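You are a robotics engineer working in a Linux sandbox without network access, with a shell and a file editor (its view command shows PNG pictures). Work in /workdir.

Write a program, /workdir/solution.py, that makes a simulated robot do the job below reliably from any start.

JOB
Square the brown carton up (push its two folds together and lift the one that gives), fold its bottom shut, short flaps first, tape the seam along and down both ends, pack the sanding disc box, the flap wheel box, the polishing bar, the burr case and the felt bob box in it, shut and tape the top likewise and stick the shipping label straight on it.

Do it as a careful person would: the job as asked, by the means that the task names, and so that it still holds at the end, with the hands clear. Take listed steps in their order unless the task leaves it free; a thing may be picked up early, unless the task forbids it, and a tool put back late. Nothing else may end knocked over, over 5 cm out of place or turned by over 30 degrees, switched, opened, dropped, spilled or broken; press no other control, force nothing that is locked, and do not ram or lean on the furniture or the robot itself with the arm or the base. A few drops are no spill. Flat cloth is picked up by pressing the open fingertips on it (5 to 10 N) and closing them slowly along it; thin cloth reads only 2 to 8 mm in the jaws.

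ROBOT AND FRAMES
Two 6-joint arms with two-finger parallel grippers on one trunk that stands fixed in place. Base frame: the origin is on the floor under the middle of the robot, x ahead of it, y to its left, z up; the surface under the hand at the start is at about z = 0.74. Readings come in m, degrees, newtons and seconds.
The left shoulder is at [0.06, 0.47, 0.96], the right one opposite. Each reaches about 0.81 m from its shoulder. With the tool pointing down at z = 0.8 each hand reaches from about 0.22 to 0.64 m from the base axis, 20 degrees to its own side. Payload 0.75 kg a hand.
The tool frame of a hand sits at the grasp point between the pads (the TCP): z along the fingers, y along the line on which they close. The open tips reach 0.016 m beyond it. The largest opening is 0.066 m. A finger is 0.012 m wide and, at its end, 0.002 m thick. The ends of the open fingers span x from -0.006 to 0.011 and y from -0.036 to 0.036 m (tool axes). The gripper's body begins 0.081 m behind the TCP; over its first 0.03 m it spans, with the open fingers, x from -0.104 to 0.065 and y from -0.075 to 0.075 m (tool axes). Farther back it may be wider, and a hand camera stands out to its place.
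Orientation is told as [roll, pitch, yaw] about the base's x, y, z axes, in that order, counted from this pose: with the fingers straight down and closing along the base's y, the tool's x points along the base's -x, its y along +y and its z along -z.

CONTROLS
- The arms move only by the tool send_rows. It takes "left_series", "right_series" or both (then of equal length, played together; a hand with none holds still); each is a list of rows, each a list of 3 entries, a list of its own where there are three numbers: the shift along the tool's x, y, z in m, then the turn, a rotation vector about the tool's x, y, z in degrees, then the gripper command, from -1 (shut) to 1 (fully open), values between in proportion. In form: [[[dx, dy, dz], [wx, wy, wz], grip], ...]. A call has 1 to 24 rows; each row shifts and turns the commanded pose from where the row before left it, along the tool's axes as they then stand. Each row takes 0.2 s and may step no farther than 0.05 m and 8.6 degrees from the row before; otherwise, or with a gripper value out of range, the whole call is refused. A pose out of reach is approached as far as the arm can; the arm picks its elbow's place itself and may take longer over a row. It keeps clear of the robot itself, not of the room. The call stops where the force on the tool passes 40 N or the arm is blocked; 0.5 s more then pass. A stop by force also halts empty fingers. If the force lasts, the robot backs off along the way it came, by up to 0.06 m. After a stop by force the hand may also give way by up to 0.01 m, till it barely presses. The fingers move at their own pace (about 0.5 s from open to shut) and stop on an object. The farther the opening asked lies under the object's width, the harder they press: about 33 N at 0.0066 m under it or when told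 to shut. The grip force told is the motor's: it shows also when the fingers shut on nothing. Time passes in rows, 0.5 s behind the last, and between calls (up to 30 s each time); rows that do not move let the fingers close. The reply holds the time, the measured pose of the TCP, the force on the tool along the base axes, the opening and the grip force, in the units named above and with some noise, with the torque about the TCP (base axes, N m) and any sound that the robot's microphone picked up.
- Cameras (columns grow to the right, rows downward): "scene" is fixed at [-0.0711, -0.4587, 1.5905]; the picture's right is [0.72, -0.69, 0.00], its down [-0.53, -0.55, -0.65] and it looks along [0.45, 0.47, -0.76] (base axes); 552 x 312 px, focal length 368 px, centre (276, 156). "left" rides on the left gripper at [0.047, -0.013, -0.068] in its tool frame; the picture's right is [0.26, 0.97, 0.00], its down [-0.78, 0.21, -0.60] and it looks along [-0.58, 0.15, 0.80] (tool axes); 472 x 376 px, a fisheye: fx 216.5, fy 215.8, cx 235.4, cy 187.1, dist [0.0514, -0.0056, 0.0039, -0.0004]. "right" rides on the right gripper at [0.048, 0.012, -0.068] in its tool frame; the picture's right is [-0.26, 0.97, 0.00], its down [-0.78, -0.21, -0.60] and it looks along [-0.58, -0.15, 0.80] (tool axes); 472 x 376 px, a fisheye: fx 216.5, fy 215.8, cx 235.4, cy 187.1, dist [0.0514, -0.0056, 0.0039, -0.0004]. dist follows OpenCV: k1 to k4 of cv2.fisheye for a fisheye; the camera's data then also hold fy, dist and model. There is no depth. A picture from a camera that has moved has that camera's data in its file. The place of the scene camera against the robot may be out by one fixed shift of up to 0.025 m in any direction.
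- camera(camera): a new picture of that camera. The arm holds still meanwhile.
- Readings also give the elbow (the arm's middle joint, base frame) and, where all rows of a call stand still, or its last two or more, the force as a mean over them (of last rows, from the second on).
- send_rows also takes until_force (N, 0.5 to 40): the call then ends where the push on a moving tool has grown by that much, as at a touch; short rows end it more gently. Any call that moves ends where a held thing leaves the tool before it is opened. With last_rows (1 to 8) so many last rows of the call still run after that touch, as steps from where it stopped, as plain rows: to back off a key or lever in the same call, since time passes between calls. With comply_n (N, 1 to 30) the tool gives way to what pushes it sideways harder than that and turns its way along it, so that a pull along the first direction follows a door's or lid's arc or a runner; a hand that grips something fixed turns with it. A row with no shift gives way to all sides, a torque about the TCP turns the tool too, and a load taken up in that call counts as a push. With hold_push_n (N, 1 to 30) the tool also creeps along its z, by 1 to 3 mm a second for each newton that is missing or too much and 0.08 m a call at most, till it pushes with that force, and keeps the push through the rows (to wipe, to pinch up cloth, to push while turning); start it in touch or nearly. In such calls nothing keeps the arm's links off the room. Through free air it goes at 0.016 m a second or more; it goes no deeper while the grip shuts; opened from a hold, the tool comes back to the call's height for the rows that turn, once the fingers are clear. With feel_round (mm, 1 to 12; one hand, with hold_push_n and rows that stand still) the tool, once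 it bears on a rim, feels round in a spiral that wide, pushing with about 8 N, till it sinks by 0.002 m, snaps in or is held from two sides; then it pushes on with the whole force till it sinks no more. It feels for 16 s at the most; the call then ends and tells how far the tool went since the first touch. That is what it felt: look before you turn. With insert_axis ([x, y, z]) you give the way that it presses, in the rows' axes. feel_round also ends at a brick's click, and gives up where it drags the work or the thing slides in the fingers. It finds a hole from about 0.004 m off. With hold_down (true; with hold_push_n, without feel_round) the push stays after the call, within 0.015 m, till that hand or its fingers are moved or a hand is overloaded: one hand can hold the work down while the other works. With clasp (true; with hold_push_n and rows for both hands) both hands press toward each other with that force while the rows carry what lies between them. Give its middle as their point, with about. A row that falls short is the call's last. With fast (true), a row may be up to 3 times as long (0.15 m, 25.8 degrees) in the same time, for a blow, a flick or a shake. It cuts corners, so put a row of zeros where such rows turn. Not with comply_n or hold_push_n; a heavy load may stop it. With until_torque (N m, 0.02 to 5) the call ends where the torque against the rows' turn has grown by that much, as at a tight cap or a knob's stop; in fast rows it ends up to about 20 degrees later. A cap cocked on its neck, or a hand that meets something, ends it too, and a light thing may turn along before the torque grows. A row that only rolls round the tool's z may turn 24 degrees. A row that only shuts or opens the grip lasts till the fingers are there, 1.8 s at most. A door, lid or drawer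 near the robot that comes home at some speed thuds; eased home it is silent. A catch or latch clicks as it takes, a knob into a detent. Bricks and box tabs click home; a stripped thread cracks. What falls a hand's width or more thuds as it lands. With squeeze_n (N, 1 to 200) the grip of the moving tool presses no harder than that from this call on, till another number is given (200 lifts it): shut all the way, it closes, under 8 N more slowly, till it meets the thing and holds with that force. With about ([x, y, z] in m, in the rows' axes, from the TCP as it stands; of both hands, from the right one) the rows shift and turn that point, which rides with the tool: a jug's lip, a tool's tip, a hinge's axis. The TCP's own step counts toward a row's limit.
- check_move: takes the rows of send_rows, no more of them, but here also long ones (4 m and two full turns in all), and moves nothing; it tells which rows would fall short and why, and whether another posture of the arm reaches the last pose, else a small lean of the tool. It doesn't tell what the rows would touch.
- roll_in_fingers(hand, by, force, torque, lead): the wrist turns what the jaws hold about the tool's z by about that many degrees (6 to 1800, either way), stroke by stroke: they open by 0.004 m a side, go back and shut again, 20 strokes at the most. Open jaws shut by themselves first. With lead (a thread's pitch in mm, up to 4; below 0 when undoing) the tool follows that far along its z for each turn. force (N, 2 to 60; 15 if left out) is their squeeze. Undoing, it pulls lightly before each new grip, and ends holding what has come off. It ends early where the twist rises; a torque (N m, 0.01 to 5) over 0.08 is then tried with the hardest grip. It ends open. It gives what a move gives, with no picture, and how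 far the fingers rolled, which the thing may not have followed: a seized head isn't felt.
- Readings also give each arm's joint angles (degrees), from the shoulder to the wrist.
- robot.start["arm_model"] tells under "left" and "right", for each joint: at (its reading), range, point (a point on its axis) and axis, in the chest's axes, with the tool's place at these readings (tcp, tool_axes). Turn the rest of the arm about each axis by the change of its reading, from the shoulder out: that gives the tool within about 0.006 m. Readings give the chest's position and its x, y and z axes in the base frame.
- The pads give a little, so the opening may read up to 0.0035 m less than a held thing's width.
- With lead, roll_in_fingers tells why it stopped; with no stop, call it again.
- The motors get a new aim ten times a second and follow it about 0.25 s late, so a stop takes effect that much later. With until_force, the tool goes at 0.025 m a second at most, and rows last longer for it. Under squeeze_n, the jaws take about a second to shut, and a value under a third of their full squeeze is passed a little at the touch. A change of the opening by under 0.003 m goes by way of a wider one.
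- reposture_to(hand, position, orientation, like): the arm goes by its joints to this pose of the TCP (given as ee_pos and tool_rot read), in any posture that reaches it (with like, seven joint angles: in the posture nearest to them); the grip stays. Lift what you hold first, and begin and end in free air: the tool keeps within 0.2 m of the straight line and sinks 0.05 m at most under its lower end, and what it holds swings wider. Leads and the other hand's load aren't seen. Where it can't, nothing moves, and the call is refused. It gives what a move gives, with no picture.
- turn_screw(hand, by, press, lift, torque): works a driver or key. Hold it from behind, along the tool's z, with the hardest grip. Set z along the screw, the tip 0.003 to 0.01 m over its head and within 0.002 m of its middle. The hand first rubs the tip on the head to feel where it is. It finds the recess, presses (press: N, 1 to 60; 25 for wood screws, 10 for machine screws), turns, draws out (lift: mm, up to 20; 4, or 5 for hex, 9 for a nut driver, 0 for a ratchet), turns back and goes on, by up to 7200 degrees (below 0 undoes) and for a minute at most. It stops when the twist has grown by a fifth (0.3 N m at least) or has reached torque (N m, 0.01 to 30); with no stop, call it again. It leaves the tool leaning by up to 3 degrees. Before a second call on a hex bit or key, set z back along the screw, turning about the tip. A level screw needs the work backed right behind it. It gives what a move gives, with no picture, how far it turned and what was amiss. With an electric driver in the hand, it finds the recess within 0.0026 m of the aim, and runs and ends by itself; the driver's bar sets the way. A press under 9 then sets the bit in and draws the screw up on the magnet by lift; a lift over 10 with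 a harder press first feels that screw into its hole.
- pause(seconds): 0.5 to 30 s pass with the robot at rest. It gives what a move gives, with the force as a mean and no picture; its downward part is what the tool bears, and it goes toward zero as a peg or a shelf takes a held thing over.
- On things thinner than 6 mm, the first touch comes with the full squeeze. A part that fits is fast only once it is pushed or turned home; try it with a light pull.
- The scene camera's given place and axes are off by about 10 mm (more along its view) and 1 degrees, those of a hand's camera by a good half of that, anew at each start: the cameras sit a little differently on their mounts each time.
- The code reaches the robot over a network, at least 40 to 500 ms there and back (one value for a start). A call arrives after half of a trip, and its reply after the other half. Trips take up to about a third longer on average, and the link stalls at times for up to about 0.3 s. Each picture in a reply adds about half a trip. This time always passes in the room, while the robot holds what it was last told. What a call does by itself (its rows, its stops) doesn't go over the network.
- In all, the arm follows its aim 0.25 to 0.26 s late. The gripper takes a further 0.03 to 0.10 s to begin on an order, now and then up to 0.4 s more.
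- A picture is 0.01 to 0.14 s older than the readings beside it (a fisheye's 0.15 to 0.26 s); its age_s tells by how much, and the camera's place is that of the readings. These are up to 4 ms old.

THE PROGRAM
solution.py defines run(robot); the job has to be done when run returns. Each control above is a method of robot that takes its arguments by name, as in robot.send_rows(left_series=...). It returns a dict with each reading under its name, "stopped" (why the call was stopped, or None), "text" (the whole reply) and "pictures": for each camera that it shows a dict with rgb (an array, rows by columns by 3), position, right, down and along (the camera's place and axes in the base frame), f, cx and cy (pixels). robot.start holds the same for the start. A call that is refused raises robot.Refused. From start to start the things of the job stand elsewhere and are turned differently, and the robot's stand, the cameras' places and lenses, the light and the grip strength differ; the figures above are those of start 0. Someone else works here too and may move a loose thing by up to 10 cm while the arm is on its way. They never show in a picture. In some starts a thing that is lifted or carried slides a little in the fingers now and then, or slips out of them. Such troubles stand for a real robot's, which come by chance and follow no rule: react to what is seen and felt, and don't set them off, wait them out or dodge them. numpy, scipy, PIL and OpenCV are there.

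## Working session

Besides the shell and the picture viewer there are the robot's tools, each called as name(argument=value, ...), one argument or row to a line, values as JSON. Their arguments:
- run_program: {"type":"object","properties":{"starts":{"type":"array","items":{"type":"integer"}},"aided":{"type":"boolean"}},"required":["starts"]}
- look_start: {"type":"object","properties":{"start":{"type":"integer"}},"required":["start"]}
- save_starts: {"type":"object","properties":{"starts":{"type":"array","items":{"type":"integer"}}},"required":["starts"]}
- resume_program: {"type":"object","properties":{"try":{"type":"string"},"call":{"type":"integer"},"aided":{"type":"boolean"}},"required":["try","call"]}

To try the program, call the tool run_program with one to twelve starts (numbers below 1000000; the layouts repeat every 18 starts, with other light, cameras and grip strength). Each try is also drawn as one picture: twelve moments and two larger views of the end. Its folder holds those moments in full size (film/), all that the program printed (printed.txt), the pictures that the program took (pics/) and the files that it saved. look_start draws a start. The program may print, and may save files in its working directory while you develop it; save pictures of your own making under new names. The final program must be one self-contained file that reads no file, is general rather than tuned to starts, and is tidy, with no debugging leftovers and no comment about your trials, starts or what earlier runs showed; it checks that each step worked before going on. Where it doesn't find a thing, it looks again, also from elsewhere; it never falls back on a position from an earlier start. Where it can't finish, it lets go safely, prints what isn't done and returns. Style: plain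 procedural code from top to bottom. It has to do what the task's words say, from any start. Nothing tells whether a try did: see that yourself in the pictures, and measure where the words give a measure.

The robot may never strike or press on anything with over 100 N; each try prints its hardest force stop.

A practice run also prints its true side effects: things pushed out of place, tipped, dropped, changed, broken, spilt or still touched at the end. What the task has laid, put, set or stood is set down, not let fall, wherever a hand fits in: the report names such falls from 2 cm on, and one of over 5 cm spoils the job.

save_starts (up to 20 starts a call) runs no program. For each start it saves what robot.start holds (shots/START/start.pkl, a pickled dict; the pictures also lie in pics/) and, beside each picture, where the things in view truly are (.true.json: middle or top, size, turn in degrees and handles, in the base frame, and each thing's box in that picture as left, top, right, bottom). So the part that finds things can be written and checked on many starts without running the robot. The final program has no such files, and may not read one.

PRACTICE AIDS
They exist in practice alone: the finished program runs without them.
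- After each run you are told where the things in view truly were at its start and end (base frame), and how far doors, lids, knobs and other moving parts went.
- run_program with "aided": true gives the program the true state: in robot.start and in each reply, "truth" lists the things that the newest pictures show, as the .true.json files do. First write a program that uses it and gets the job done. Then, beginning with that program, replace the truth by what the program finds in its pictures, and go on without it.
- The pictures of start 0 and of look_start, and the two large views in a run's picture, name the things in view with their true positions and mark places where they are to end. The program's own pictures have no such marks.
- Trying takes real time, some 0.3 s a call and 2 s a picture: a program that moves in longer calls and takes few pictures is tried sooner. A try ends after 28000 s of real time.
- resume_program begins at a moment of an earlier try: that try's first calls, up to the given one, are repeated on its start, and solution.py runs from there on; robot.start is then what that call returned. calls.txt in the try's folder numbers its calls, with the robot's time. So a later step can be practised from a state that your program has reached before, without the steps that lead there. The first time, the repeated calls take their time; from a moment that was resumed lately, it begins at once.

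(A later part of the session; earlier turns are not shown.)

```bash
cd /workdir; cat src/e_tape.py src/f_pack.py src/g_label.py
```

```text
# ---------------------------------------------------------------- taping

ROLLER = vec(0.105, -0.061, 0)                  # in the gun's frame, whose origin is the middle of the roll
GRIP_SPOT = vec(-0.087, -0.0275, -0.006)
LEANS = (0, 13, 26, 38)                         # of the hand that takes it
TWISTS = (0, -8, 8, -16, 16)                    # of the jaws against the handle, where the wrist cannot turn square to it
DROOP = 47.5                                    # the gun sags in the fingers until its handle meets the hand


def gun_hold(along=0.0, droop=DROOP, sunk=0.0):
    """The tool's pose in the gun's frame."""
    spot = GRIP_SPOT + [along, 0, sunk] - vec(0.0045, 0.0015, 0.005) * droop / DROOP
    return shifted(spot) @ pointing(0, 90 - droop, 180)


def gun_load(hold):
    rim = [vec(0.053 * cos(a), 0.053 * sin(a), z) for a in range(0, 360, 45) for z in (-0.029, 0.026)]
    points = np.vstack([rim, ROLLER + grid([0.01], [-0.012, 0.012], [-0.03, 0.026]), grid([-0.19], [-0.027], [-0.017, 0.014])])
    return load_of(apply(inverse(hold), points), 4.5, apply(inverse(hold), vec(-0.015, -0.01, 0)), apply(inverse(hold), ROLLER))


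def taping(hold, force=8):
    """The roller runs up the +x end, along the seam and down the other end, while the left hand keeps the flaps down.

    On top the gun stays upright, as it would twist in the fingers if it pressed aslant. Pushed along its length, it
    gives way sideways, so it is cocked and set a little to the other side.
    """
    def gun(x, z, lead, along=0.0, down=0.0):
        cocked, y = (np.interp(lead, [-8, 0, 10, 50], values) for values in ([3, 2, 2, 4], [0.006, 0.012, 0.012, 0.018]))
        pose = shifted(x, y, z) @ turned(EX, 90) @ turned(UP, lead - 90) @ turned(EY, cocked)
        return act(pose @ shifted(-ROLLER) @ hold, 0, vec(along, 0, -down))

    def astride(x, z, down=0):
        return touch(vec(x, 0, LID + z), pointing(-25, 65), OPEN, -down * UP, x=0.0085)

    def aside(x, y, z, down=0):
        return touch(vec(x, y, LID + z), pointing(-90, 35), 0.04, -down * UP, x=0.0085)

    end, top = HALF_LENGTH + BOARD + 0.012, LID + 0.012
    over = [beat(left=astride(-0.07, 0.08), right=gun(end + 0.03, 0.035, -2)),
            beat(0.01, left=astride(-0.07, 0.06), right=gun(end + 0.015, 0.012, -6)),
            beat(0.006, left=astride(-0.07, 0, 8)), beat(0.005, left=astride(-0.07, 0, 12), right=gun(end, 0.01, -6, -2)),
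            beat(rows=4, right=gun(end, 0.012, -8, -7.5)), beat(0.005, right=gun(end, 0.046, -8, -7.5)),
            beat(0.005, right=gun(0.088, top + 0.01, -2)), beat(rows=5, right=gun(0.088, top - 0.002, 5, down=7)),
            beat(0.005, right=gun(0.04, top - 0.002, 9, down=7)),
            beat(0.005, left=astride(-0.07, 0.02)), beat(left=astride(-0.11, 0.03)), beat(left=aside(-0.08, 0.07, 0.04)),
            beat(0.02, left=aside(-0.03, 0.058, 0.02)), beat(0.005, left=aside(-0.03, 0.058, -0.002, 12)),
            beat(0.005, right=gun(-0.102, top - 0.002, 10, down=7)), beat(rows=5, right=gun(-0.114, top + 0.002, 20)),
            beat(0.012, right=gun(-end - 0.006, top - 0.004, 50))]
    down_end = [beat(0.008, right=gun(-end - 0.005, 0.035, 62)), beat(rows=6, right=gun(-end, 0.035, 62, force)),
                beat(0.004, right=gun(-end, 0.002, 62, force)), beat(rows=5, right=gun(-end - 0.005, 0.002, 60))]
    leaving = [beat(0.01, right=gun(-end - 0.025, 0.02, 40)), beat(0.02, right=gun(-end - 0.05, 0.11, 10)),
               beat(0.006, left=aside(-0.03, 0.058, 0.015)), beat(left=aside(-0.03, 0.11, 0.06))]
    return over, down_end, leaving


def gun_lifting(place, lean, twist):
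    """Comes down on the handle. The gun first rises on its roller, and so turns in the fingers until it has sagged all the way."""
    def over(step, angle, z, opening=0.0):
        pose = place @ shifted(0.192 * (1 - cos(angle)), 0, 0.192 * sin(angle) + z) @ gun_hold(0, lean)
        return beat(step, right=act(pose, opening))

    place = place @ shifted(GRIP_SPOT) @ turned(UP, twist) @ shifted(-GRIP_SPOT)
    return [over(0.02, 0, 0.11, OPEN), over(0.015, 0, 0.045, 0.05), over(0.01, 0, 0, 0.05),
            *(over(0.009, angle, 0) for angle in np.linspace(0, DROOP - lean, 5)),
            *(over(0.012, DROOP - lean, z) for z in (0.015, 0.055))]


def gun_hanging(place, turn):
    """Comes down on the very end of the handle, and raises the gun on its roller until it hangs from the fingers."""
    def over(step, x, z, opening=0.0):
        return beat(step, right=act(place @ shifted(x, 0, z) @ gun_hold(-0.068, 240 * x) @ turned(UP, turn), opening))

    return [over(0.02, 0, 0.11, OPEN), over(0.015, 0, 0.045, 0.05), over(0.01, 0, 0, 0.05),
            *(over(0.01, x, z) for x, z in ((0, 0), (0, 0.17), (0.08, 0.24), (0.18, 0.275), (0.16, 0.3), (0.02, 0.31)))]


def gun_plan(place):
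    cost, script = easiest(partial(gun_lifting, place), [LEANS, TWISTS], [0.005, 0.06], blocks_but(GUN.name))
    if cost > 2.5 * UNFIT:
        raise Trouble('there is no room for the hand at the tape gun')
    return SimpleNamespace(reaching=script[:3], lifting=script[3:])


def right_gun():
    """Turns the gun over where it lies the wrong way up."""
    place = S.pose[GUN.name] @ shifted(0, -0.055, 0) @ turned(EX, 180)
    raising, laying = gun_hanging(place, 0), gun_hanging(place, 180)
    carry_out(raising[:3], raising[3:])
    grip('right', GUN, 0.02, 14)
    take_up('right', GUN, load_of(weight=3))
    perform(raising[3:])
    carry_out(laying[:2:-1])
    let_go('right', 0.05)
    note_place(GUN, place)
    perform(laying[1::-1])


def gun_job():
    """The carton has to leave room for the hand that fetches the gun."""
    blocks, lifting = blocks_but('carton', GUN.name), partial(gun_lifting, S.pose[GUN.name])
    ways = [trace(easiest(lifting, [[lean], TWISTS], [0, 0.06], blocks)[1][1:-2]) for lean in LEANS]
    hull = moved(inverse(level_frame(S.box)), [carton_hull(S.box)])
    return lambda station: [strain(traces, blocks + moved(station, hull)) for traces in ways]


def put_gun_back():
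    """Sets the roller down first and lets the gun turn in a light grip until it lies."""
    if not S.load['right'].weight:
        take_gun()
    plan = gun_plan(S.gun_home)
    carry_out(plan.lifting[:-3:-1])
    set_jaws('right', 0, squeeze_n=12)
    perform(plan.lifting[-3::-1])
    let_go('right', 0.05)
    note_place(GUN, S.gun_home)
    perform(plan.reaching[1::-1])


def take_gun():
    if find(GUN, 'right')[2, 2] < 0:
        right_gun()
        find(GUN, 'right')
    plan = reach_for(GUN, 'right', lambda: gun_plan(S.pose[GUN.name]))
    grip('right', GUN, 0.02, 16)
    if S.gun_home is None:
        S.gun_home = S.pose[GUN.name]
    take_up('right', GUN, load_of(weight=2))
    perform(plan.lifting[:4])
    S.load['right'] = gun_load(gun_hold())
    perform(plan.lifting[4:])
    set_jaws('right', 0, squeeze_n=200)


def see_gun_hold():
    """How the gun sits in the hand: it may have slid along its handle, and tilted about the handle's end."""
    def slip(x):
        return shifted(x[0] - 0.19, x[1], 0) @ turned(EY, x[2]) @ shifted(0.19, 0, 0)

    def lack(x):
        return 3 * np.square(x / spread).sum() - sum(support(moved(gun @ slip(x), it.shape), [proof]) for it, proof in proofs)

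    view, gun, spread = take_view('right'), measured('right') @ inverse(gun_hold()), vec(0.004, 0.002, 1.5)
    proofs = [(it, evidence(it, view, apply(gun, vec(0, 0.025, 0.026)), 0.045, 3000)) for it in (GUN, HANDLE_AND_HUB)]
    along, _, tilt = best_figures(lack, ZERO, -spread * [7, 3, 5], spread * [9, 3, 10], 20)[0] - [0.004, 0, 0.9]
    if abs(along) > 0.018 or not -4 < tilt < 7:
        raise Trouble('the tape gun does not sit in the hand as it should')
    return inverse(slip([0.7 * along, 0, tilt])) @ gun_hold()


def stroke(*figures):
    return [set_at(level_frame(S.box), part) for part in taping(*figures)]


def ready_gun():
    if S.load['right'].weight:
        put_gun_back()
    take_gun()
    go_to_start(sum(stroke(gun_hold()), []))
    return see_gun_hold()


def tape_far_end(hold):
    """The gun gives in the fingers, so the push is raised until the wrist feels it."""
    for force in (8, 9.5, 11):
        near, pressing, *rolling = stroke(hold, force)[1]
        perform([pressing] if S.push['right'].any() else [near, pressing])
        if (measured('right') @ inverse(hold))[:3, 2] @ S.last['right_ft_torque'] < -0.88:
            break
    perform(rolling)


def lay_tape():
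    shift_carton(gun_job(), job(sum(taping(gun_hold()), []), right=gun_load(gun_hold())))
    try:
        hold, S.rips = insist(ready_gun, tries=4), 0
        over, down_end, leaving = stroke(hold)
        work(over, changed(S.box, UPPER, 90), down_end + leaving)
        if S.rips > 5:
            tape_far_end(hold)
        perform(leaving)
    except Trouble:
        back_off()
    rest('left')
    if GUN.name not in S.blocks:
        insist(put_gun_back)


def is_taped():
    """Whether both long flaps lie flat, with tape all along the seam and down both ends."""
    if S.box[LONG].min() < 78:
        return False
    spots = [(vec(x, 0, LID), UP) for x in np.linspace(-0.09, 0.09, 7)]
    spots += [(vec(side * (HALF_LENGTH + BOARD), 0, z), side * EX) for side in (-1, 1) for z in (0.018, 0.032)]
    views = S.views
    for turn in (60, 75, 35, None):
        spots = [spot for spot in spots if max(tape_contrast(view, *spot) for view in views) < 0.12]
        if not spots or turn is None:
            return not spots
        spot = spots[-1][0]
        hand = HANDS[int(spot[0] > 0)]
        views = look(apply(level_frame(S.box), spot), [hand], 42, 0.22, turn - 60 * (hand == 'left'))


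def tape_seam():
    work_until(is_taped, lay_tape, tries=5)


def tape_contrast(view, spot, normal):
    """How much more orange the carton is on both sides of the seam at this spot than farther out."""
    T = level_frame(S.box)
    across = vec(sin(S.box[SHEAR]), cos(S.box[SHEAR]), 0)
    pixels = project(view, apply(T, spot + vec(-0.009, 0.009, -0.056, -0.046, 0.046, 0.056)[:, None] * across))
    on_card = np.isin(sample(view.kind, pixels), [CARD, ORANGE])
    if not on_card[:2].all() or on_card.sum() < 4 or unit(apply(inverse(T), view.pose[:3, 3]) - spot) @ normal < 0.15:
        return 0
    warm = tints(np.stack([sample(view.rgb[..., c], pixels[on_card], 1) for c in range(3)], -1))[0]
    return warm[:2].min() - np.median(warm[2:])


# ---------------------------------------------------------------- packing

def grasp_of(it, crosswise, pitch, along):
    """A way to hold an item: its size as it lies in the fingers, and the tool's pose in its frame."""
    size = it.size[[1, 0, 2]] if crosswise else it.size
    pads = shifted(along, 0, size[2] / 2 - min(0.009, size[2] - 0.016))
    return SimpleNamespace(turn=90 * crosswise, size=size, pads=pads,
                           hold=pads @ pointing(0, 90 - pitch) @ shifted(-0.0025, 0, -0.007))


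def picking(it, hand, grasp, turn, roll):
    """Comes down on an item. Under a rolled hand, the item tips to the fingers as they shut."""
    T = S.pose[it.name] @ turned(UP, grasp.turn + turn) @ grasp.pads @ turned(EX, roll) @ inverse(grasp.pads) @ grasp.hold
    wide = min(OPEN, grasp.size[1] + 0.018)
    T = shifted(0, 0, max(0, TABLE + 0.002 - apply(T, grid([0.0025], [-wide / 2, wide / 2], [TIP]))[:, 2].min())) @ T
    back = unit(S.pose[it.name][:3, :3] @ turned(UP, grasp.turn + turn)[:3, :3] @ -grasp.hold[:3, 2] - T[:3, 2])
    return [beat(step, **{hand: act(shifted(back * way) @ T, opening)})
            for way, opening, step in ((0.08, OPEN, 0.03), (0.04, wide, 0.012), (0, wide, 0.008))]


def placing(slot, hand, grasp, turn, roll, tilt):
    """Sets an item down on its inner edge, with the hand leaning toward the carton's middle."""
    carton, edge = level_frame(S.box), grasp.size / 2 * [np.sign(tilt), -np.sign(slot[1]), -1]
    T = (carton @ shifted(slot + edge) @ turned(EX, np.sign(slot[1]) * roll) @ turned(EY, tilt) @ shifted(-edge)
         @ turned(UP, turn) @ grasp.hold)
    inward, loose = carton[:3, :3] @ (slot * [-0.1, -0.15, 0]), grasp.size[1] + 0.007
    ways = [(inward + 0.19 * UP, 0, 0), (inward + 0.055 * UP, 0, 0.018), (0.04 * UP, 0, 0.007), (ZERO, 0, 0.005),
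            (inward + 0.03 * UP, loose, 0.005), (inward + 0.17 * UP, loose, 0.025)]
    return [beat(step, **{hand: act(shifted(way) @ T, opening)}) for way, opening, step in ways]


def hand_for(it):
    return 'left' if S.pose[it.name][1, 3] > 0 else 'right'


def slot_of(it, mirror):
    """Where the item's middle goes in the carton: on the floor, unless another item has come to lie there."""
    foot = apply(level_frame(S.box), np.r_[it.slot * mirror, FLOOR + 0.011] + grid(*[np.linspace(-0.5, 0.5, 7)] * 2, [0]) * it.size)
    under = [2 * S.blocks[name][0][1][2] for name in S.packed if gaps(foot[None], 0, S.blocks[name]).min() < -0.009]
    return np.r_[it.slot * mirror, FLOOR + max(under, default=0) + it.size[2] / 2]


def packing_plan(it, slot):
    """The best grasp on an item, with scripts to pick it up and to set it in its slot."""
    hand, around = hand_for(it), blocks_but(it.name)
    walls = [(T @ shifted(0, 0.02, 0), half + [0, 0.02, 0]) for k, (T, half) in enumerate(carton_blocks(S.box)) if k % 3 < 2]
    within = walls + [b for name in S.packed for b in S.blocks[name]]
    plan = SimpleNamespace(cost=np.inf)
    for along, crosswise, pitch in itertools.product((0, -0.011, 0.011), range(1 + (it.size[0] < 0.058)), range(-32, 41, 8)):
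        grasp = grasp_of(it, crosswise, pitch, along)
        cost, pick = easiest(partial(picking, it, hand, grasp), [(0, 180), (0, -9, 9, -18, 18)], [0, 0.1], around)
        cost += 30 * abs(along) + 30 * grasp.size[1]
        if cost < plan.cost:
            more, place = easiest(partial(placing, slot, hand, grasp), [(0, 180), (15, 21), (0, -12, 12)], [0, 0.02, 0.06], within)
            if cost + more < plan.cost:
                plan = SimpleNamespace(cost=cost + more, grasp=grasp, reaching=pick, placing=place)
    plan.lifting = [beat(0.008, **{hand: act(shifted(0, 0, z) @ plan.reaching[-1].acts[hand].pose)}) for z in (0, 0.02, 0.07)]
    return plan


def in_carton(it, hand, slot):
    """Looks into the carton, and notes the item as packed if it lies there."""
    carton = level_frame(S.box)
    rest(OTHER[hand])
    view, = look(apply(carton, slot * [0.5, 0.5, 0]), [hand], 80, 0.27)
    others = [kind for kind in range(HIDDEN) if kind not in (*it.colours, DARK, WHITE)]
    origin, directions, votes = evidence(thing(it.name, it.colours, others), view, carton[:3, 3], 0.15, 8000)
    walls = [b for k, b in enumerate(carton_blocks(S.box)) if k % 3 < 2]
    free = depths(walls, origin, directions) > (TABLE + 0.045 - origin[2]) / directions[:, 2]
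    proofs = [(origin, directions[free], votes[free])]
    x, lack = best_figures(lambda y: -support(moved(carton @ placed(*y, slot[2]), it.shape), proofs),
                           slot * [1, 1, 0], [-0.095, -0.06, -90], [0.095, 0.06, 90], 25)
    if lack > -25:
        return False
    note_place(it, carton @ placed(*x, slot[2]))
    S.packed.append(it.name)
    return True


def packing_jobs():
    """Each hand has to reach into the carton, and its spread flaps have to leave room for the hands at the items."""
    def room(station):
        spread = [(station, vec(HALF_LENGTH + 0.01, HALF_WIDTH + 0.05, 0.1) + 0.02)]
        return [sum(tightness(gaps(corners[None], 0, spread)[0] / 0.03) - 0.07 for corners in items)]

    items = [corners_of(S.blocks[it.name]) for it in ITEMS if it.name not in S.packed]
    return [room, *(job([beat(**{hand: touch(vec(0, 0, z), pointing(90 + 90 * SIDE[hand], 90))}) for z in (-0.03, 0.15)])
                    for hand in HANDS)]


def pack_item(it, slot):
    if it.name not in S.blocks:
        see_carton()
        if in_carton(it, hand_for(it), slot):
            return
        find(it, hand_for(it))
    shift_carton(*packing_jobs())
    hand = hand_for(it)
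    rest(OTHER[hand])
    plan = reach_for(it, hand, lambda: packing_plan(it, slot))
    grip(hand, it, plan.grasp.size[1], 20)
    take_up(hand, it, load_of(apply(inverse(plan.grasp.hold), CORNERS * plan.grasp.size / 2), 1))
    try:
        perform(plan.lifting[1:])
        carry_out(plan.placing[:4])
    except Trouble:
        back_off()
        if S.load[hand].weight:
            carry_out(plan.lifting[::-1])
            let_go(hand, OPEN)
            note_place(it, S.pose[it.name])
        raise
    let_go(hand, plan.grasp.size[1] + 0.007)
    perform(plan.placing[4:])
    if not in_carton(it, hand, slot):
        raise Trouble('the %s is not in the carton' % it.name)


def pack():
    mirror = min(CORNERS[::2, :2], key=lambda signs: sum(packing_plan(it, slot_of(it, signs)).cost for it in ITEMS))
    for it in ITEMS:
        insist(pack_item, it, slot_of(it, mirror), tries=5)
        see_carton()
    for it in ITEMS:
        del S.blocks[it.name]


# ---------------------------------------------------------------- the label

LABEL_PLACE = shifted(0, HALF_WIDTH / 2, LID)
LOOSE_LABEL = thing('label', [WHITE, GREY], [BENCH, CARD, ORANGE], shading=0.3)


def pinch(style, x, z, opening=0.0):
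    """The left hand on the label's free end, moved by x and z in the label's frame."""
    skew, pitch, roll = style
    return touch(vec(x - 0.032, 0, z), pointing(skew, pitch, math.copysign(90, roll)), opening)


def peeling(style):
    return [beat(left=pinch(style, -0.05, 0.03, 0.026)), beat(0.01, left=pinch(style, -0.028, 0, 0.026)),
            beat(0.006, left=pinch(style, 0, 0, 0.026)), beat(rows=5, left=pinch(style, 0, 0)),
            beat(0.004, left=pinch(style, -0.014, 0.01)), beat(0.005, left=pinch(style, -0.034, 0.03)),
            beat(0.01, left=pinch(style, -0.06, 0.09))]


def sticking(style, slip=np.eye(4)):
    """The right hand pins the label down while the left lets go, and then dabs it on all along."""
    def finger(x, z, force=0):
        return touch(vec(x, 0, z), pointing(107, 55), 0, -force * UP, x=0.0085)

    def held(x, z, opening=0.0):
        return act(shifted(x, 0, z) @ inverse(slip) @ pinch(style, 0, 0).pose, opening)

    script = [beat(left=held(0.008, 0.07), right=finger(0.06, 0.09)), beat(0.01, left=held(0.008, 0.045)),
              beat(0.005, left=held(0, 0.009), right=finger(0.025, 0.04)), beat(0.006, right=finger(0.025, 0)),
              beat(rows=3, right=finger(0.025, -0.001, 6)), beat(rows=4, left=held(0, 0.011, 0.01)),
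              beat(0.004, left=held(-0.03, 0.011, 0.01)), beat(left=held(-0.08, 0.07, 0.01))]
    for x in (0.025, 0.039, 0.012, 0, -0.013, -0.026, -0.039):
        script += [beat(0.015, right=finger(x, 0.012)), beat(0.005, right=finger(x, -0.001)),
                   beat(rows=3, right=finger(x, -0.001, 7)), beat(0.005, right=finger(x, 0.012))]
    return script + [beat(right=finger(0, 0.07))]


def label_near(T, views):
    """Where the label lies in the frame T."""
    def shape(x):
        return moved(T @ placed(*x[:4]) @ turned(EY, x[4]), LABEL.shape)

    proofs, span = [evidence(LOOSE_LABEL, view, T[:3, 3], 0.09, 2500) for view in views], vec(0.03, 0.03, 40, 0, 0)
    x, _ = best_figures(lambda y: -support(shape(y), proofs), np.zeros(5), -span, span, 20)
    x = fit_edges(LOOSE_LABEL, shape, x, x, vec(0.005, 0.005, 5, 0.003, 2), views, (5, 3, 2))
    share, length = agreement(LOOSE_LABEL, shape(x), views)
    if share < 0.7 or length < 0.1:
        raise Trouble('the label is not where it should be')
    return placed(*x[:3], 0)


def pinched_label(style):
    """Where the label should be in the left hand: it leaves the fingers in the plane of their pads."""
    tilt = turned(vec(-sin(style[0]), cos(style[0]), 0), style[1] + 7)
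    return measured('left') @ inverse(pinch(style, 0, 0).pose) @ shifted(-0.032, 0, 0) @ tilt @ shifted(0.032, 0, 0)


def fetch_label(place):
    """Peels the label off its feeder. Returns the script that sticks it on, for how it is seen to lie in the fingers."""
    def cost(x):
        return (strain(trace(peeling(x)), blocks_but(LABEL.name), source)
                + strain(trace(sticking(x)[:8]), blocks_but('carton'), place) + abs(x[0]) / 25 + abs(x[1] - 22) / 15)

    rest('right')
    source = find(LABEL, 'left')
    style, _ = best_figures(cost, [0, 22, 1], [-30, 20, -1], [30, 36, 1], 12)
    carry_out(set_at(source, peeling(style)))
    go_to_start(set_at(place, sticking(style)))
    for elevation, turn in ((62, 0), (50, 30), (70, -30)):
        views = look(place[:3, 3] + 0.06 * UP, ['right'], elevation, 0.2, turn)
        with suppress(Trouble):
            return set_at(place, sticking(style, label_near(pinched_label(style), views)))
    raise Trouble('the label is not in the fingers')


def stick_label():
    place = level_frame(S.box) @ LABEL_PLACE
    carry_out(insist(fetch_label, place))
    rest('left')
    for turn in (0, 30, -30):
        with suppress(Trouble):
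            if abs(yaw_of(label_near(place, look(place[:3, 3], ['right'], 70, 0.22, turn)))) < 5:
                return
    raise Trouble('the label is not seen to lie straight on the carton')


# ---------------------------------------------------------------- the job

def square_up():
    S.drags = 0
    work_until(lambda: abs(S.box[SHEAR]) < 15, open_carton, tries=8)


def is_top_up():
    """Standing, the carton has the same outline either way up, so the tape has to tell."""
    if S.box[ROLL]:
        return False
    top = TABLE + LID + LONG_HINGE + LONG_FLAP - level_frame(S.box)[2, 3]
    taped = np.median([max(tape_contrast(view, vec(x, 0, top), UP) for view in S.views) for x in np.linspace(-0.08, 0.08, 5)]) > 0.1
    if taped != (S.box[UPPER].mean() > 45):
        believe(tipped(tipped(S.box)))
    return not taped


def turn_over():
    jobs = [folding_job(SPREADING), folding_job(SHORT_FOLDING), *packing_jobs()]
    work_until(is_top_up, lambda: move_carton(tipped(S.box), jobs if S.box[ROLL] else []), tries=6)


def set_down(hand):
    """Lowers what the hand still holds until it rests on something, and lets go."""
    with suppress(Trouble):
        perform([beat(0.005, **{hand: act(shifted(0, 0, TABLE + 0.02 - meant(hand)[2, 3]) @ meant(hand))})], until_force=10)
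    let_go(hand, OPEN)


STEPS = [('finding the things', survey),
         ('squaring the carton up', square_up),
         ('turning it bottom up', lambda: tip_carton(folding_job(SHORT_FOLDING), folding_job(long_foldings()))),
         ('folding the short bottom flaps', fold_short_flaps),
         ('folding the long bottom flaps', fold_long_flaps),
         ('taping the bottom', tape_seam),
         ('turning it top up', turn_over),
         ('spreading the top flaps', spread_long_flaps),
         ('packing the five things', pack),
         ('folding the short top flaps', fold_short_flaps),
         ('folding the long top flaps', fold_long_flaps),
         ('taping the top', tape_seam),
         ('sticking the label on', stick_label)]


def finish():
    for hand in HANDS:
        if S.load[hand].weight:
            set_down(hand)
            back_off()
    rest(*HANDS)


def run(robot):
    begin(robot)
    for k, (_, step) in enumerate(STEPS):
        try:
            step()
        except (Trouble, robot.Refused) as trouble:
            print('Stopped, as %s. Not done: %s.' % (trouble, ', '.join(name for name, _ in STEPS[k:])))
            break
    with suppress(Trouble, robot.Refused):
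        insist(finish)
```

```bash
cd /workdir; cat dev/harness.py; cat mk.py; python dev/lg.py 57_28 180 256 | cut -c1-200; ls runs/057_start28 runs/057_start28/film
```

```text
# ================= dev harness
import pickle, base64, zlib, time, traceback
np.set_printoptions(precision=3, suppress=True, linewidth=220)
LOG, TRUTH, OUTF, N = [], {}, [], [CALL0]
def say(*a):
    if not OUTF: OUTF.append(open('out.txt', 'w'))
    OUTF[0].write('%d t%d ' % (N[0], S.last.get('t', 0)) + ' '.join(map(str, a)) + '\n'); OUTF[0].flush()
class Tap:
    def __init__(s, robot): s.r = robot; s.start = robot.start; s.Refused = robot.Refused
    def __getattr__(s, name):
        def call(**k):
            r = getattr(s.r, name)(**k); N[0] += 1
            d = {a: b for a, b in r.items() if a not in ('pictures', 'text')}
            d['pictures'] = {c: {a: b for a, b in p.items() if a != 'rgb'} for c, p in r.get('pictures', {}).items()}
            TRUTH.update({t['name']: dict(t, call=N[0]) for t in r.get('truth', [])})
            who = [f.name for f in traceback.extract_stack()]
            LOG.append((name, dict({a: dict(getattr(S, a)) for a in ('q', 'aim', 'way', 'bias', 'push', 'opening')}, call=N[0], who=who[who.index('run'):]), d))
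            if r.get('stopped') or 'out of reach' in r.get('text', ''): say('STOP', r.get('stopped'), r['text'][:160].replace('\n', ' '))
            if r.get('heard'): say('heard', r['heard'])
            return r
        return call
def true_box():
    T = {n[13:]: t for n, t in TRUTH.items() if n.startswith('brown carton')}
    if '' not in T or 'back wall' not in T: return ''
    old = lambda t: '?' * (t['call'] < N[0] - 2)
    c = (np.array(T['']['centre']) + T['back wall']['centre']) / 2
    ax = max((t for n, t in T.items() if n.endswith('flap') and n[0] in 'fb'), key=lambda t: t['call'])['axis']
    w = max((T[n] for n in T if n.endswith('wall')), key=lambda t: t['call'])
    s = '(%.1f %.1f %.0f)%s yaw %.1f tilt %s wall %s%s' % (*(c * 1000), old(T['']) or old(T['back wall']), wrap(atan(ax[1], ax[0]) + 70, 180) - 70, T[''].get('tilt'), 180 - w['now'] if 'back' in w['name'] else w['now'], old(w))
    for end in ('bottom', 'top'):
        s += ' ' + end[0] + '[' + ' '.join('%d%s' % (T[n]['now'], old(T[n])) if n in T else '-' for n in ['%s %s flap' % (k, end) for k in ('right', 'left', 'back', 'front')]) + ']'
    return s
def show_box(b): return '(%.1f %.1f) yaw %.1f wall %.0f up%s low%s roll %d' % (b[0] * 1000, b[1] * 1000, b[2], 90 - b[3], b[UPPER].round().astype(int), b[LOWER].round().astype(int), b[ROLL])
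def save_state():
    d = {k: v for k, v in vars(S).items() if k not in ('robot', 'views')}; d['last'] = {k: v for k, v in S.last.items() if k != 'pictures'}
    open('state_%d.pkl' % N[0], 'wb').write(zlib.compress(pickle.dumps(d)))
def caller(): return [f.name for f in traceback.extract_stack() if f.name not in ('work', 'carry_out', 'insist', 'caller', 'wrapped', '<lambda>', 'after_perform', 'perform')][-1]
def after(name, hook):
    f = globals()[name]
    def wrapped(*a, **k):
        t = time.process_time(); r = f(*a, **k); S.cpu = time.process_time() - t; hook(r, *a); return r
    globals()[name] = wrapped
def snap(*cams):
    for c in cams or ['scene']: S.robot.camera(camera=c)
def hands_text(hands): return ' '.join('%s err%s F%s w%.1f' % (h[0], ((measured(h) - meant(h))[:3, 3] * 1000).round().astype(int), np.round(S.last[h + '_ft_force']).astype(int), S.last[h + '_grip_width'] * 1000) for h in hands)
def gun_text():
    g = TRUTH.get('red tape gun')
    if not g or g['call'] < N[0] or not S.load['right'].weight > 2: return ''
    M = shifted(getattr(S, 'common', ZERO)) @ measured('right'); G = M @ inverse(gun_hold()); d = unit(np.subtract(g['centre'], g['handles'][0]))
    z = unit(G[:3, 2] - d * (G[:3, 2] @ d)); x = turned(z, -10.2)[:3, :3] @ d; y = np.cross(z, x); roller = g['centre'] + .1405 * x - .0505 * y
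    B = inverse(shifted(getattr(S, 'common', ZERO)) @ level_frame(S.box)); xb, zb, xg = B[:3, :3] @ x, B[:3, :3] @ z, G[:3, :3].T @ x
    A = shifted(getattr(S, 'common', ZERO)) @ tool_pose(S.aim['right'] + S.errors['right'][:6], S.base['right']) @ inverse(gun_hold())
    mm = lambda p: (p * 1000).round().astype(int)
    return 'roller%s meas%s aim%s lead %.0f tilt %d droop%+.1f pry%+.1f c%s M%s' % (mm(apply(B, roller)), mm(apply(B @ G, ROLLER)), mm(apply(B @ A, ROLLER)), atan(xb[0], -xb[2]), 90 - g.get('tilt', 0),
        atan(-xg[2], xg[0]), atan(xg[1], xg[0]), mm(apply(inverse(G), np.array(g['centre'])) - [-.0355, -.0105, 0]), (G[:3, :3].T @ S.last['right_ft_torque']).round(1))
def after_perform(r, script, *a):
    say('  ', caller(), hands_text(sorted({h for b in script for h in b.acts})), '|', true_box() if len(script) > 1 else '', gun_text())
    if len(script) > 2 and S.step in SNAP: snap()
def after_note(r, it, pose):
    t = TRUTH.get(it.name)
    if t:
        P = placed(*t['centre'][:2], t['yaw'] + 90 * (it is LABEL), t['centre'][2]) @ shifted(vec(.0355, .0105, 0) * (it is GUN))
    say('   place', it.name, pose[:3, 3], round(yaw_of(pose)), *(['err', ((pose - P)[:3, 3] * 1000).round(1), round(wrap(yaw_of(pose) - yaw_of(P), 90), 1), 'tilt', t.get('tilt')] if t else []))
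after('perform', after_perform); after('note_place', after_note)
def note_common():
    T = [TRUTH.get(n) for n in ('brown carton', 'brown carton back wall')]
    if all(t and t['call'] > N[0] - 3 for t in T) and abs(S.box[SHEAR]) < 20: S.common = np.r_[((np.array(T[0]['centre']) + T[1]['centre']) / 2)[:2] - S.box[:2], 0]
after('see_carton', lambda r, *a: (note_common(), say(' SEEN', show_box(S.box), 'cpu %.0f' % S.cpu), TRUTH and say(' TRUE', true_box()), save_state()))
after('calibrate', lambda r: say(' errors', *[S.errors[h][:6].round(1) for h in HANDS], 'bias', *[S.bias[h].round(2) for h in HANDS], '\n SEEN', show_box(S.box), '\n TRUE', true_box()))
after('see_gun_hold', lambda r: say('   hold', ((r - gun_hold())[:3, 3] * 1000).round(), round(atan(r[0, 2], -r[2, 2]) - DROOP, 1), 'est', (1000 * apply(inverse(level_frame(S.box)) @ measured('right') @ inverse(r), ROLLER)).round(), gun_text()))
after('is_top_up', lambda r: say(' TOPUP', r))
after('label_near', lambda r, *a: say('   label', (r[:2, 3] * 1000).round(), round(yaw_of(r), 1), TRUTH.get('shipping label')))
after('is_taped', lambda r: say(' TAPED', r))
after('agreement', lambda r, it, *a: it is CARTON and S.step and say('   agreement %.2f %.2f' % r))
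_trouble_init = Trouble.__init__
def _noted(self, *a): _trouble_init(self, *a); say('TROUBLE', *a, [f.name for f in traceback.extract_stack() if f.name != 'wrapped'][-6:-1])
Trouble.__init__ = _noted
def run(robot):
    if RESUME:
        vars(S).update(pickle.loads(zlib.decompress(base64.b64decode(RESUME)))); S.robot = Tap(robot)
    else:
        S.step = 0; S.last = robot.start; begin(Tap(robot)); S.packed = []
    result = 'ok'
    try:
        if 'experiment' in globals(): experiment()
        else:
            for S.step in range(S.step if FIRST is None else FIRST, min(LAST + 1, len(STEPS))):
                save_state(); say('STEP', S.step, STEPS[S.step][0]); STEPS[S.step][1]()
            S.step += 1; save_state()
            if LAST >= len(STEPS): finish()
    except Trouble as e: result = 'FAILED in %d: %s' % (S.step, e)
    except Exception: result = 'CRASH in %d' % S.step; say(traceback.format_exc()[-1200:])
    say('END', result, 'cpu', round(time.process_time())); print(result)
    pickle.dump(LOG, open('log.pkl', 'wb'))
#!/usr/bin/env python3
"""mk.py final | mk.py [last=N] [first=N] [snap=1,2] [@run_start:call] [extra.py]"""
import sys,glob,base64
src=''.join(open(f).read() for f in sorted(glob.glob('/workdir/src/[a-w]_*.py')))
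A=sys.argv[1:]
if A!=['final']:
    o=dict(a.split('=') for a in A if '=' in a); R=None; call=0
    for a in A:
        if a[0]=='@':
            r,call=a[1:].split(':'); n,s=r.split('_'); d='%03d_start%s'%(int(n),s)
            R=base64.b64encode(open('/workdir/runs/%s/state_%s.pkl'%(d,call),'rb').read()); print('resume',d,call)
    src+='\nRESUME=%r\nCALL0=%s\nLAST=%s\nFIRST=%s\nSNAP=[%s]\n'%(R,call,o.get('last',99),o.get('first'),o.get('snap',''))
    src+=open('/workdir/dev/harness.py').read()
    for a in A:
        if a.endswith('.py'): src+='\n'+open(a).read()
compile(src,'s','exec'); open('/workdir/solution.py','w').write(src); print(len(src.splitlines()),'lines')
180 570.1 lay_tape l err[ 0  0 -1] F[-1  1 25] w39.9 r err[0 0 2] F[ 0 -6 -6] w21.8 | (370.0 -61.0 864) yaw -29.4 tilt 90 wall 89.8 b[90 90 90 90] t[0? 0 1 0?] rip, rip
181 572.3 lay_tape l err[0 0 0] F[-1  1 25] w39.9 r err[-1  0  1] F[ 2 -8 -5] w21.8 | (370.0 -61.0 864) yaw -29.4 tilt 90 wall 89.8 b[90 90 90 90] t[0? 0? 1 0?] 
182 575.9 tape_far_end l err[0 0 0] F[ 0  1 24] w39.9 r err[ 5 -2 -2] F[-6  9 -5] w22.8 | (370.0 -61.0 864) yaw -29.4 tilt 90 wall 89.8 b[90 90 90 90] t[0? 0? 1 0?] rip
183 579.5 tape_far_end l err[ 0 -1  0] F[-1  0 25] w39.9 r err[ 3  0 -3] F[ 0  1 -7] w23.0 | (370.0 -61.0 864) yaw -29.4 tilt 90 wall 89.8 b[90 90 90 90] t[0? 0? 1 0?] rip
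184 584.5 lay_tape l err[ 3 -1 -2] F[ 0  0 -3] w39.9 r err[2 0 2] F[ 0  2 -8] w21.8 | (370.0 -61.0 864) yaw -29.4 tilt 90 wall 89.8 b[90 90 90 90] t[0? 0? 1 0?] snap
185 590.1 travel l err[-1  0  0] F[3 0 1] w66.0 r err[2 0 5] F[ 0  2 -5] w21.8 | (370.0 -61.0 864) yaw -29.4 tilt 90 wall 89.8 b[90 90 90 90] t[0? 0 1 0?] 
186 595.9 travel l err[-2  0  0] F[ 4 -1  0] w66.0 r err[1 1 1] F[3 4 1] w21.8 | (370.0 -61.0 864) yaw -29.4 tilt 90 wall 89.8 b[90 90 90 90] t[0? 0 1 0?] 
187 600.6 travel l err[-2  0  0] F[0 0 0] w66.0 r err[ 4  1 12] F[ 0  0 -3] w0.0 | (333.0 79.0 864) yaw -9.7 tilt 90 wall 89.8 b[90 90 90 90] t[0? 0 1 0?] thud
188 602.9 wait l err[0 0 0] F[0 1 0] w66.0 r err[ 1 -1  1] F[ 2  0 -2] w0.0 | (333.0 79.0 864) yaw -9.7 tilt 90 wall 89.8 b[90 90 90 90] t[0? 0? 1 0?] 
189 603.9 reposture l err[0 0 0] F[ 0 -1  0] w66.0 r err[ 1 -1  1] F[ 2  1 -2] w0.0 | (333.0 79.0 864) yaw -9.7 tilt 90 wall 89.8 b[90 90? 90 90] t[0? 0? 1 0?] 
190 605.2 stay l err[0 0 0] F[1 0 0] w66.0 r err[ 1 -1  6] F[ 0  1 -3] w0.0 | (333.0 79.0 864) yaw -9.7 tilt 90 wall 89.8 b[90 90? 90 90] t[0? 0? 1 0?] 
191 606.3 reposture l err[0 0 0] F[1 1 1] w66.0 r err[ 1 -1  5] F[-2 -1  1] w0.0 | (333.0 79.0 864) yaw -9.7 tilt 90 wall 89.8 b[90 90? 90 90] t[0? 0? 1 0?] 
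192 612.5 travel l err[0 0 0] F[0 0 0] w66.0 r err[ 0  0 -2] F[4 3 1] w65.5 | (333.0 79.0 864) yaw -9.7 tilt 90 wall 89.8 b[90 90 90 90] t[0? 0? 1 0?] 
194 617.0 travel l err[0 0 0] F[ 1 -1  0] w66.0 r err[ 0  0 -1] F[-4 -2 -2] w65.5 | (333.0 79.0 864) yaw -9.7 tilt 90 wall 89.8 b[90 90 90 90] t[0? 0? 1 0] 
196 621.0 travel l err[ 0  0 -1] F[-4  0 -2] w66.0 r err[1 0 0] F[-4 -1 -1] w65.5 | (333.0 79.0 864) yaw -9.7 tilt 90 wall 89.8 b[90 90? 90 90] t[0? 0? 1 0] 
197 624.2 travel l err[1 0 0] F[-3 -1 -1] w66.0 r err[ 0 -1 -1] F[4 0 2] w65.5 | (333.0 79.0 864) yaw -9.7 tilt 90 wall 89.8 b[90 90 90 90] t[0? 0? 1 0] 
199 627.7 travel l err[1 0 0] F[-2  0 -1] w66.0 r err[ 0 -2  1] F[-4 -1 -3] w65.5 | (333.0 79.0 864) yaw -9.7 tilt 90 wall 89.8 b[90 90 90 90] t[0? 0? 1 0?] 
200 629.9 travel l err[0 1 1] F[5 0 1] w66.0 r err[ 0 -1  1] F[-4  0 -2] w65.5 | (333.0 79.0 864) yaw -9.7 tilt 90 wall 89.8 b[90 90 90 90] t[0? 0 1 0?] 
202 631.5 stay l err[-1  1  0] F[4 0 1] w66.0 r err[ 0 -1  1] F[-3  0 -2] w65.5 | (333.0 79.0 864) yaw -9.7 tilt 90 wall 89.8 b[90 90 90 90] t[0? 0 1 0?] 
203 634.5 travel l err[ 0 -1  0] F[-4  3 -1] w66.0 r err[ 0 -1  1] F[-2 -1  0] w65.5 | (333.0 79.0 864) yaw -9.7 tilt 90 wall 89.8 b[90? 90 90 90] t[0? 0 1 0?] 
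205 638.8 travel l err[ 0  1 -1] F[ 5 -2 -1] w66.0 r err[ 1 -1  1] F[-2  0 -1] w65.5 | (333.0 79.0 864) yaw -9.7 tilt 90 wall 89.8 b[90? 90 90 90] t[0? 0 1 0?] 
206 641.8 travel l err[ 0  1 -1] F[ 3  0 -1] w66.0 r err[ 0  1 -1] F[-2 -4  0] w65.5 | (333.0 79.0 864) yaw -9.7 tilt 90 wall 89.8 b[90? 90 90 90] t[0? 0 1 0] 
208 645.8 travel l err[-1  1 -1] F[ 4  0 -1] w66.0 r err[-1  1 -1] F[-2 -5 -2] w65.5 | (333.0 79.0 864) yaw -9.7 tilt 90 wall 89.8 b[90? 90 90 90] t[0? 0? 1? 0] 
210 650.4 wait l err[-1  1  0] F[2 0 0] w66.0 r err[-1  3 -1] F[-3 -3 -2] w65.5 | (333.0 79.0 864) yaw -9.7 tilt 90 wall 89.8 b[90? 90 90 90] t[0? 0? 1? 0] 
211 651.4 reposture l err[-2  1 -1] F[4 0 0] w66.0 r err[-1  3  0] F[-2 -3 -2] w65.5 | (333.0 79.0 864) yaw -9.7 tilt 90 wall 89.8 b[90? 90 90 90] t[0? 0? 1? 0] 
212 652.4 reposture l err[-2  1 -1] F[ 3  0 -1] w66.0 r err[-1  3  0] F[-1  0  0] w65.5 | (333.0 79.0 864) yaw -9.7 tilt 90 wall 89.8 b[90? 90 90 90] t[0? 0? 1? 0] 
213 655.0 travel l err[-2  1 -1] F[ 4  0 -1] w66.0 r err[-1  0  0] F[4 5 2] w65.5 | (333.0 79.0 864) yaw -9.7 tilt 90 wall 89.8 b[90? 90 90 90] t[0? 0? 1? 0] 
215 659.8 wait l err[-2  1 -1] F[ 3  0 -1] w66.0 r err[-1 -1  0] F[2 4 1] w65.5 | (333.0 79.0 864) yaw -9.7 tilt 90 wall 89.8 b[90 90 90 90] t[0? 0? 1? 0] 
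216 660.7 reposture l err[-2  1 -1] F[ 1  1 -1] w66.0 r err[-1 -1  0] F[4 5 1] w65.5 | (333.0 79.0 864)? yaw -9.7 tilt 90 wall 89.8 b[90 90 90 90] t[0? 0? 1? 0] 
217 661.7 reposture l err[-2  1  0] F[1 0 0] w66.0 r err[-1 -1  1] F[2 4 1] w65.5 | (333.0 79.0 864)? yaw -9.7 tilt 90 wall 89.8 b[90 90 90 90] t[0? 0? 1? 0] 
218 664.0 wait l err[-2  1  0] F[2 2 0] w66.0 r err[-1 -2  0] F[3 3 1] w65.5 | (333.0 79.0 864)? yaw -9.7 tilt 90 wall 89.8 b[90 90 90 90] t[0? 0? 1? 0] 
219 664.9 reposture l err[-2  1  0] F[ 2  0 -1] w66.0 r err[-1 -2  1] F[2 4 1] w65.5 | (333.0 79.0 864)? yaw -9.7 tilt 90 wall 89.8 b[90 90 90 90] t[0? 0? 1? 0] 
220 665.9 reposture l err[-2  0  0] F[2 0 0] w66.0 r err[-1 -2  1] F[2 3 1] w65.5 | (333.0 79.0 864)? yaw -9.7 tilt 90 wall 89.8 b[90 90 90 90] t[0? 0? 1? 0] 
221 669.9 travel l err[-1  0 -2] F[-2  3 -2] w66.0 r err[-2 -1  1] F[2 4 3] w65.5 | (333.0 79.0 864) yaw -9.7 tilt 90 wall 89.8 b[90 90 90 90] t[0? 0 1 0] 
224 678.6 travel l err[ 0 -2  1] F[-1  3  0] w66.0 r err[ 2 -2 -3] F[-6 -4  0] w65.5 | (333.0 79.0 864) yaw -9.7 tilt 90 wall 89.8 b[90 90 90 90] t[0? 0 1 0] 
226 681.1 travel l err[-1 -2  0] F[0 2 0] w66.0 r err[ 2 -1 -2] F[ 6  3 -1] w65.5 | (333.0 79.0 864) yaw -9.7 tilt 90 wall 89.8 b[90 90 90 90] t[0? 0 1? 0] 
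228 684.4 travel l err[1 0 2] F[ 3 -4  1] w66.0 r err[ 1 -1  0] F[5 2 0] w65.5 | (333.0 79.0 864) yaw -9.7 tilt 90 wall 89.8 b[90 90 90 90] t[0? 0? 1? 0?] 
230 718.6 travel l err[ 1  0 -1] F[-2  5 -2] w11.7 r err[ 1 -3 -3] F[-7 -4 -1] w12.4 | (333.0 79.0 864) yaw -9.7 tilt 90 wall 89.8 b[90 90 90 90] t[0? 0 1 0?] 
231 719.8 reposture l err[ 1 -1  0] F[-2  4 -2] w11.7 r err[ 3 14 39] F[-6 -3 -1] w12.4 | (333.0 79.0 864) yaw -9.7 tilt 90 wall 89.8 b[90 90 90 90] t[0? 0 1 0?] 
232 724.5 travel l err[-2 -2 -2] F[ 1  7 -1] w11.7 r err[-1  0 -1] F[-5 -4  1] w12.4 | (333.0 79.0 864) yaw -9.7 tilt 90 wall 89.8 b[90 90 90 90] t[0 0 1 0?] 
233 726.1 move_carton l err[-1 -1  0] F[-1 -1  2] w11.7 r err[ 0 -2  0] F[1 1 1] w12.4 | (333.0 79.0 864) yaw -9.7 tilt 90 wall 89.8 b[90 90 90 90] t[0 0 1 0?] 
234 731.7 move_carton l err[-2 -2  1] F[-6  0 -2] w11.7 r err[ 4 -1  0] F[10 -3 -4] w12.4 | (323.0 106.0 864)? yaw -44.6 tilt 90 wall 89.8 b[90 90 90 90] t[0 0 1? 0?] 
235 737.3 move_carton l err[ 2 -6  7] F[-8  4 10] w10.5 r err[-12  12   7] F[-5 -5  0] w12.4 | (322.0 131.5 864)? yaw -67.8 tilt 90 wall 89.8 b[89 89 90 90] t[0 0 1? 0?] 
236 739.1 move_carton l err[ 20 -32 -23] F[2 2 9] w10.4 r err[-19  40 -24] F[6 5 6] w12.1 | (329.5 134.5 863)? yaw -67.8 tilt 90 wall 89.8 b[90 90 90 90] t[0 0 1? 0?] 
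237 741.4 wait l err[-1  0 -1] F[4 1 5] w7.3 r err[ 0 -1  0] F[6 4 6] w12.1 | (329.5 134.5 864)? yaw -67.8 tilt 91 wall 89.8 b[90 90 90 90] t[0 0 1? 0?] 
238 743.8 back_off l err[-4  0  1] F[ 0 -1 -4] w12.2 r err[-1  0  1] F[5 3 6] w12.1 | (383.0 143.0 863) yaw -67.6 tilt 91 wall 89.8 b[90 90 90 90] t[0 0 1? 0?] 
239 744.8 reposture l err[-2  2  5] F[-4  0 -1] w12.2 r err[-1  0  1] F[5 3 4] w12.1 | (383.0 143.0 863) yaw -67.6 tilt 90 wall 89.8 b[90 90 90 90] t[0 0 1? 0?] 
240 747.4 back_off l err[-2  2  5] F[-3  1 -1] w12.2 r err[-5  0 13] F[-8 -5 -3] w12.4 | (378.5 143.5 864) yaw -66.5 tilt 90 wall 89.8 b[90 90 90 90] t[0 0 1? 0?] 
241 748.5 reposture l err[-2  2  5] F[-3  0  0] w12.2 r err[-2  0 -5] F[-6 -5 -1] w12.4 | (378.5 143.5 864) yaw -66.5 tilt 90 wall 89.8 b[90 90 90 90] t[0 0 1? 0?] 
242 754.9 travel l err[ 0  2 -2] F[ 5 -3  1] w65.5 r err[0 1 2] F[ 4  7 -1] w65.6 | (378.5 143.5 864) yaw -66.5 tilt 90 wall 89.8 b[90 90 90 90] t[0? 0 1? -1] 
243 756.1 reposture l err[-1  2 -1] F[ 4 -3  2] w65.5 r err[  9 -20 -40] F[ 2  6 -1] w65.6 | (378.5 143.5 864) yaw -66.5 tilt 90 wall 89.8 b[90 90 90 90] t[0? 0 1? -1] 
244 759.1 travel l err[-1  2  0] F[ 4 -3  3] w65.5 r err[-2  1  1] F[2 6 0] w65.6 | (378.5 143.5 864) yaw -66.5 tilt 90 wall 89.8 b[90 90 90 90] t[0? 0 1? -1] 
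247 767.8 travel l err[ 0  0 -3] F[-2  4 -2] w65.5 r err[0 1 1] F[-4 -4 -1] w65.6 | (378.5 143.5 864) yaw -66.5 tilt 90 wall 89.8 b[90 90 90 90] t[0 0? 1? -1] 
250 781.2 travel l err[-1  1 -2] F[-5  1 -2] w65.5 r err[-1  1 -1] F[1 1 2] w65.6 | (378.5 143.5 864) yaw -66.5 tilt 90 wall 89.8 b[90 90 90 90] t[0 0? 1? -1] 
253 797.5 travel l err[ 1  0 -1] F[-3  4 -4] w65.5 r err[-1  0  0] F[-5 -6 -4] w65.6 | (378.5 143.5 864) yaw -66.5 tilt 90 wall 89.8 b[90 90 90 90] t[0 0? 1? -1] 
runs/057_start28:
calls.txt
film
film.png
log.pkl
out.txt
pics
printed.txt
solution.py
state_0.pkl
state_111.pkl
state_126.pkl
state_139.pkl
state_151.pkl
state_158.pkl
state_223.pkl
state_229.pkl
state_88.pkl

runs/057_start28/film:
00_0s.png
01_28s.png
02_52s.png
03_90s.png
04_117s.png
05_148s.png
06_189s.png
07_270s.png
08_375s.png
09_505s.png
10_628s.png
11_798s.png
```

```bash
cd /workdir; sed -n '/^18[4-9] /,$p' runs/057_start28/out.txt | cut -c1-230 | head -60; ls runs/057_start28/pics | tail -30 | tr '\n' ' '; cat mont.py
```

```text
184 t579 heard snap
184 t584    lay_tape l err[ 3 -1 -2] F[ 0  0 -3] w39.9 r err[2 0 2] F[ 0  2 -8] w21.8 | (370.0 -61.0 864) yaw -29.4 tilt 90 wall 89.8 b[90 90 90 90] t[0? 0? 1 0?] roller[-179   10  108] meas[-174    7  112] aim[-172   10  146] lea
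187 t595 STOP stopped in row 20 (right hand): the held thing left the tool; the commanded pose is now the measured one t: 600.6 left_ee_pos: [0.3181, 0.4581, 0.9993] left_tool_rot: [2.6, -0.6, 2.3] left_ft_force: [-0.4, 0.3, -0.1]
187 t595 heard thud
187 t600 TROUBLE an arm was stopped on its way ['put_gun_back', 'carry_out', 'go_to_start', 'travel', 'play']
207 t641    place tape gun [ 0.401 -0.09   0.77 ] 3
209 t645    place tape gun [ 0.403 -0.09   0.77 ] 3
209 t645 TROUBLE there is no room for the hand at the tape gun ['put_gun_back', 'take_gun', 'reach_for', '<lambda>', 'gun_plan']
214 t655    place tape gun [ 0.403 -0.09   0.77 ] 3
214 t655 TROUBLE there is no room for the hand at the tape gun ['put_gun_back', 'take_gun', 'reach_for', '<lambda>', 'gun_plan']
223 t669    agreement 0.87 0.93
223 t669  SEEN (331.8 74.1) yaw -11.0 wall 90 up[90 60 88 92] low[1 2 1 0] roll 0 cpu 5
223 t669  TRUE (333.0 79.0 864) yaw -9.7 tilt 90 wall 89.8 b[90 90 90 90] t[0? 0 1 0]
229 t684  TAPED True
229 t684 STEP 6 turning it top up
233 t726    move_carton l err[-1 -1  0] F[-1 -1  2] w11.7 r err[ 0 -2  0] F[1 1 1] w12.4 |  
236 t737 STOP stopped in row 6 (left hand): the force on the tool passed its limit at 43 N (the readings are from after the stop); the commanded pose is now the measured one t: 739.1 left_ee_pos: [0.332, 0.2453, 0.9207] left_tool_
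236 t739 TROUBLE an arm was stopped on its way ['move_carton', 'work', 'carry_out', 'perform', 'play']
238 t743    back_off l err[-4  0  1] F[ 0 -1 -4] w12.2 | (383.0 143.0 863) yaw -67.6 tilt 91 wall 89.8 b[90 90 90 90] t[0 0 1? 0?] 
240 t747    back_off r err[-5  0 13] F[-8 -5 -3] w12.4 | (378.5 143.5 864) yaw -66.5 tilt 90 wall 89.8 b[90 90 90 90] t[0 0 1? 0?] 
246 t759    agreement 0.69 1.10
249 t767    agreement 0.70 0.95
252 t781    agreement 0.63 0.97
255 t797    agreement 0.68 0.94
255 t797 TROUBLE the carton is not to be made out ['<module>', 'run', 'turn_over', 'work_until', 'see_carton']
255 t797 END FAILED in 6: the carton is not to be made out cpu 179
251_right.json 251_right.png 256_right.json 256_right.png 265_left.json 265_left.png 266_right.json 266_right.png 268_right.json 268_right.png 270_right.json 270_right.png 272_left.json 272_left.png 290_left.json 290_left.png 291_right.json 291_right.png 293_left.json 293_left.png 294_right.json 294_right.png 296_left.json 296_left.png 297_right.json 297_right.png 299_left.json 299_left.png 300_right.json 300_right.png import sys,cv2,numpy as np,glob
# usage: mont.py out scale cols files...
out,sc,cols=sys.argv[1],float(sys.argv[2]),int(sys.argv[3])
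ims=[]
for f in sys.argv[4:]:
    im=cv2.imread(f)
    if f.endswith('left.png') or f.endswith('right.png'): im=im[::-1,::-1]
    im=cv2.resize(im,None,fx=sc,fy=sc,interpolation=cv2.INTER_CUBIC if sc>1 else cv2.INTER_AREA)
    p=f.split('/')
    cv2.putText(im,(p[1] if len(p)>2 else '')+' '+p[-1][:-4],(4,14),0,0.45,(0,255,255),1)
    ims.append(im)
H=max(i.shape[0] for i in ims);W=max(i.shape[1] for i in ims)
rows=(len(ims)+cols-1)//cols
M=np.zeros((H*rows,W*cols,3),np.uint8)
for k,i in enumerate(ims): M[k//cols*H:k//cols*H+i.shape[0],k%cols*W:k%cols*W+i.shape[1]]=i
cv2.imwrite(out,M)
```

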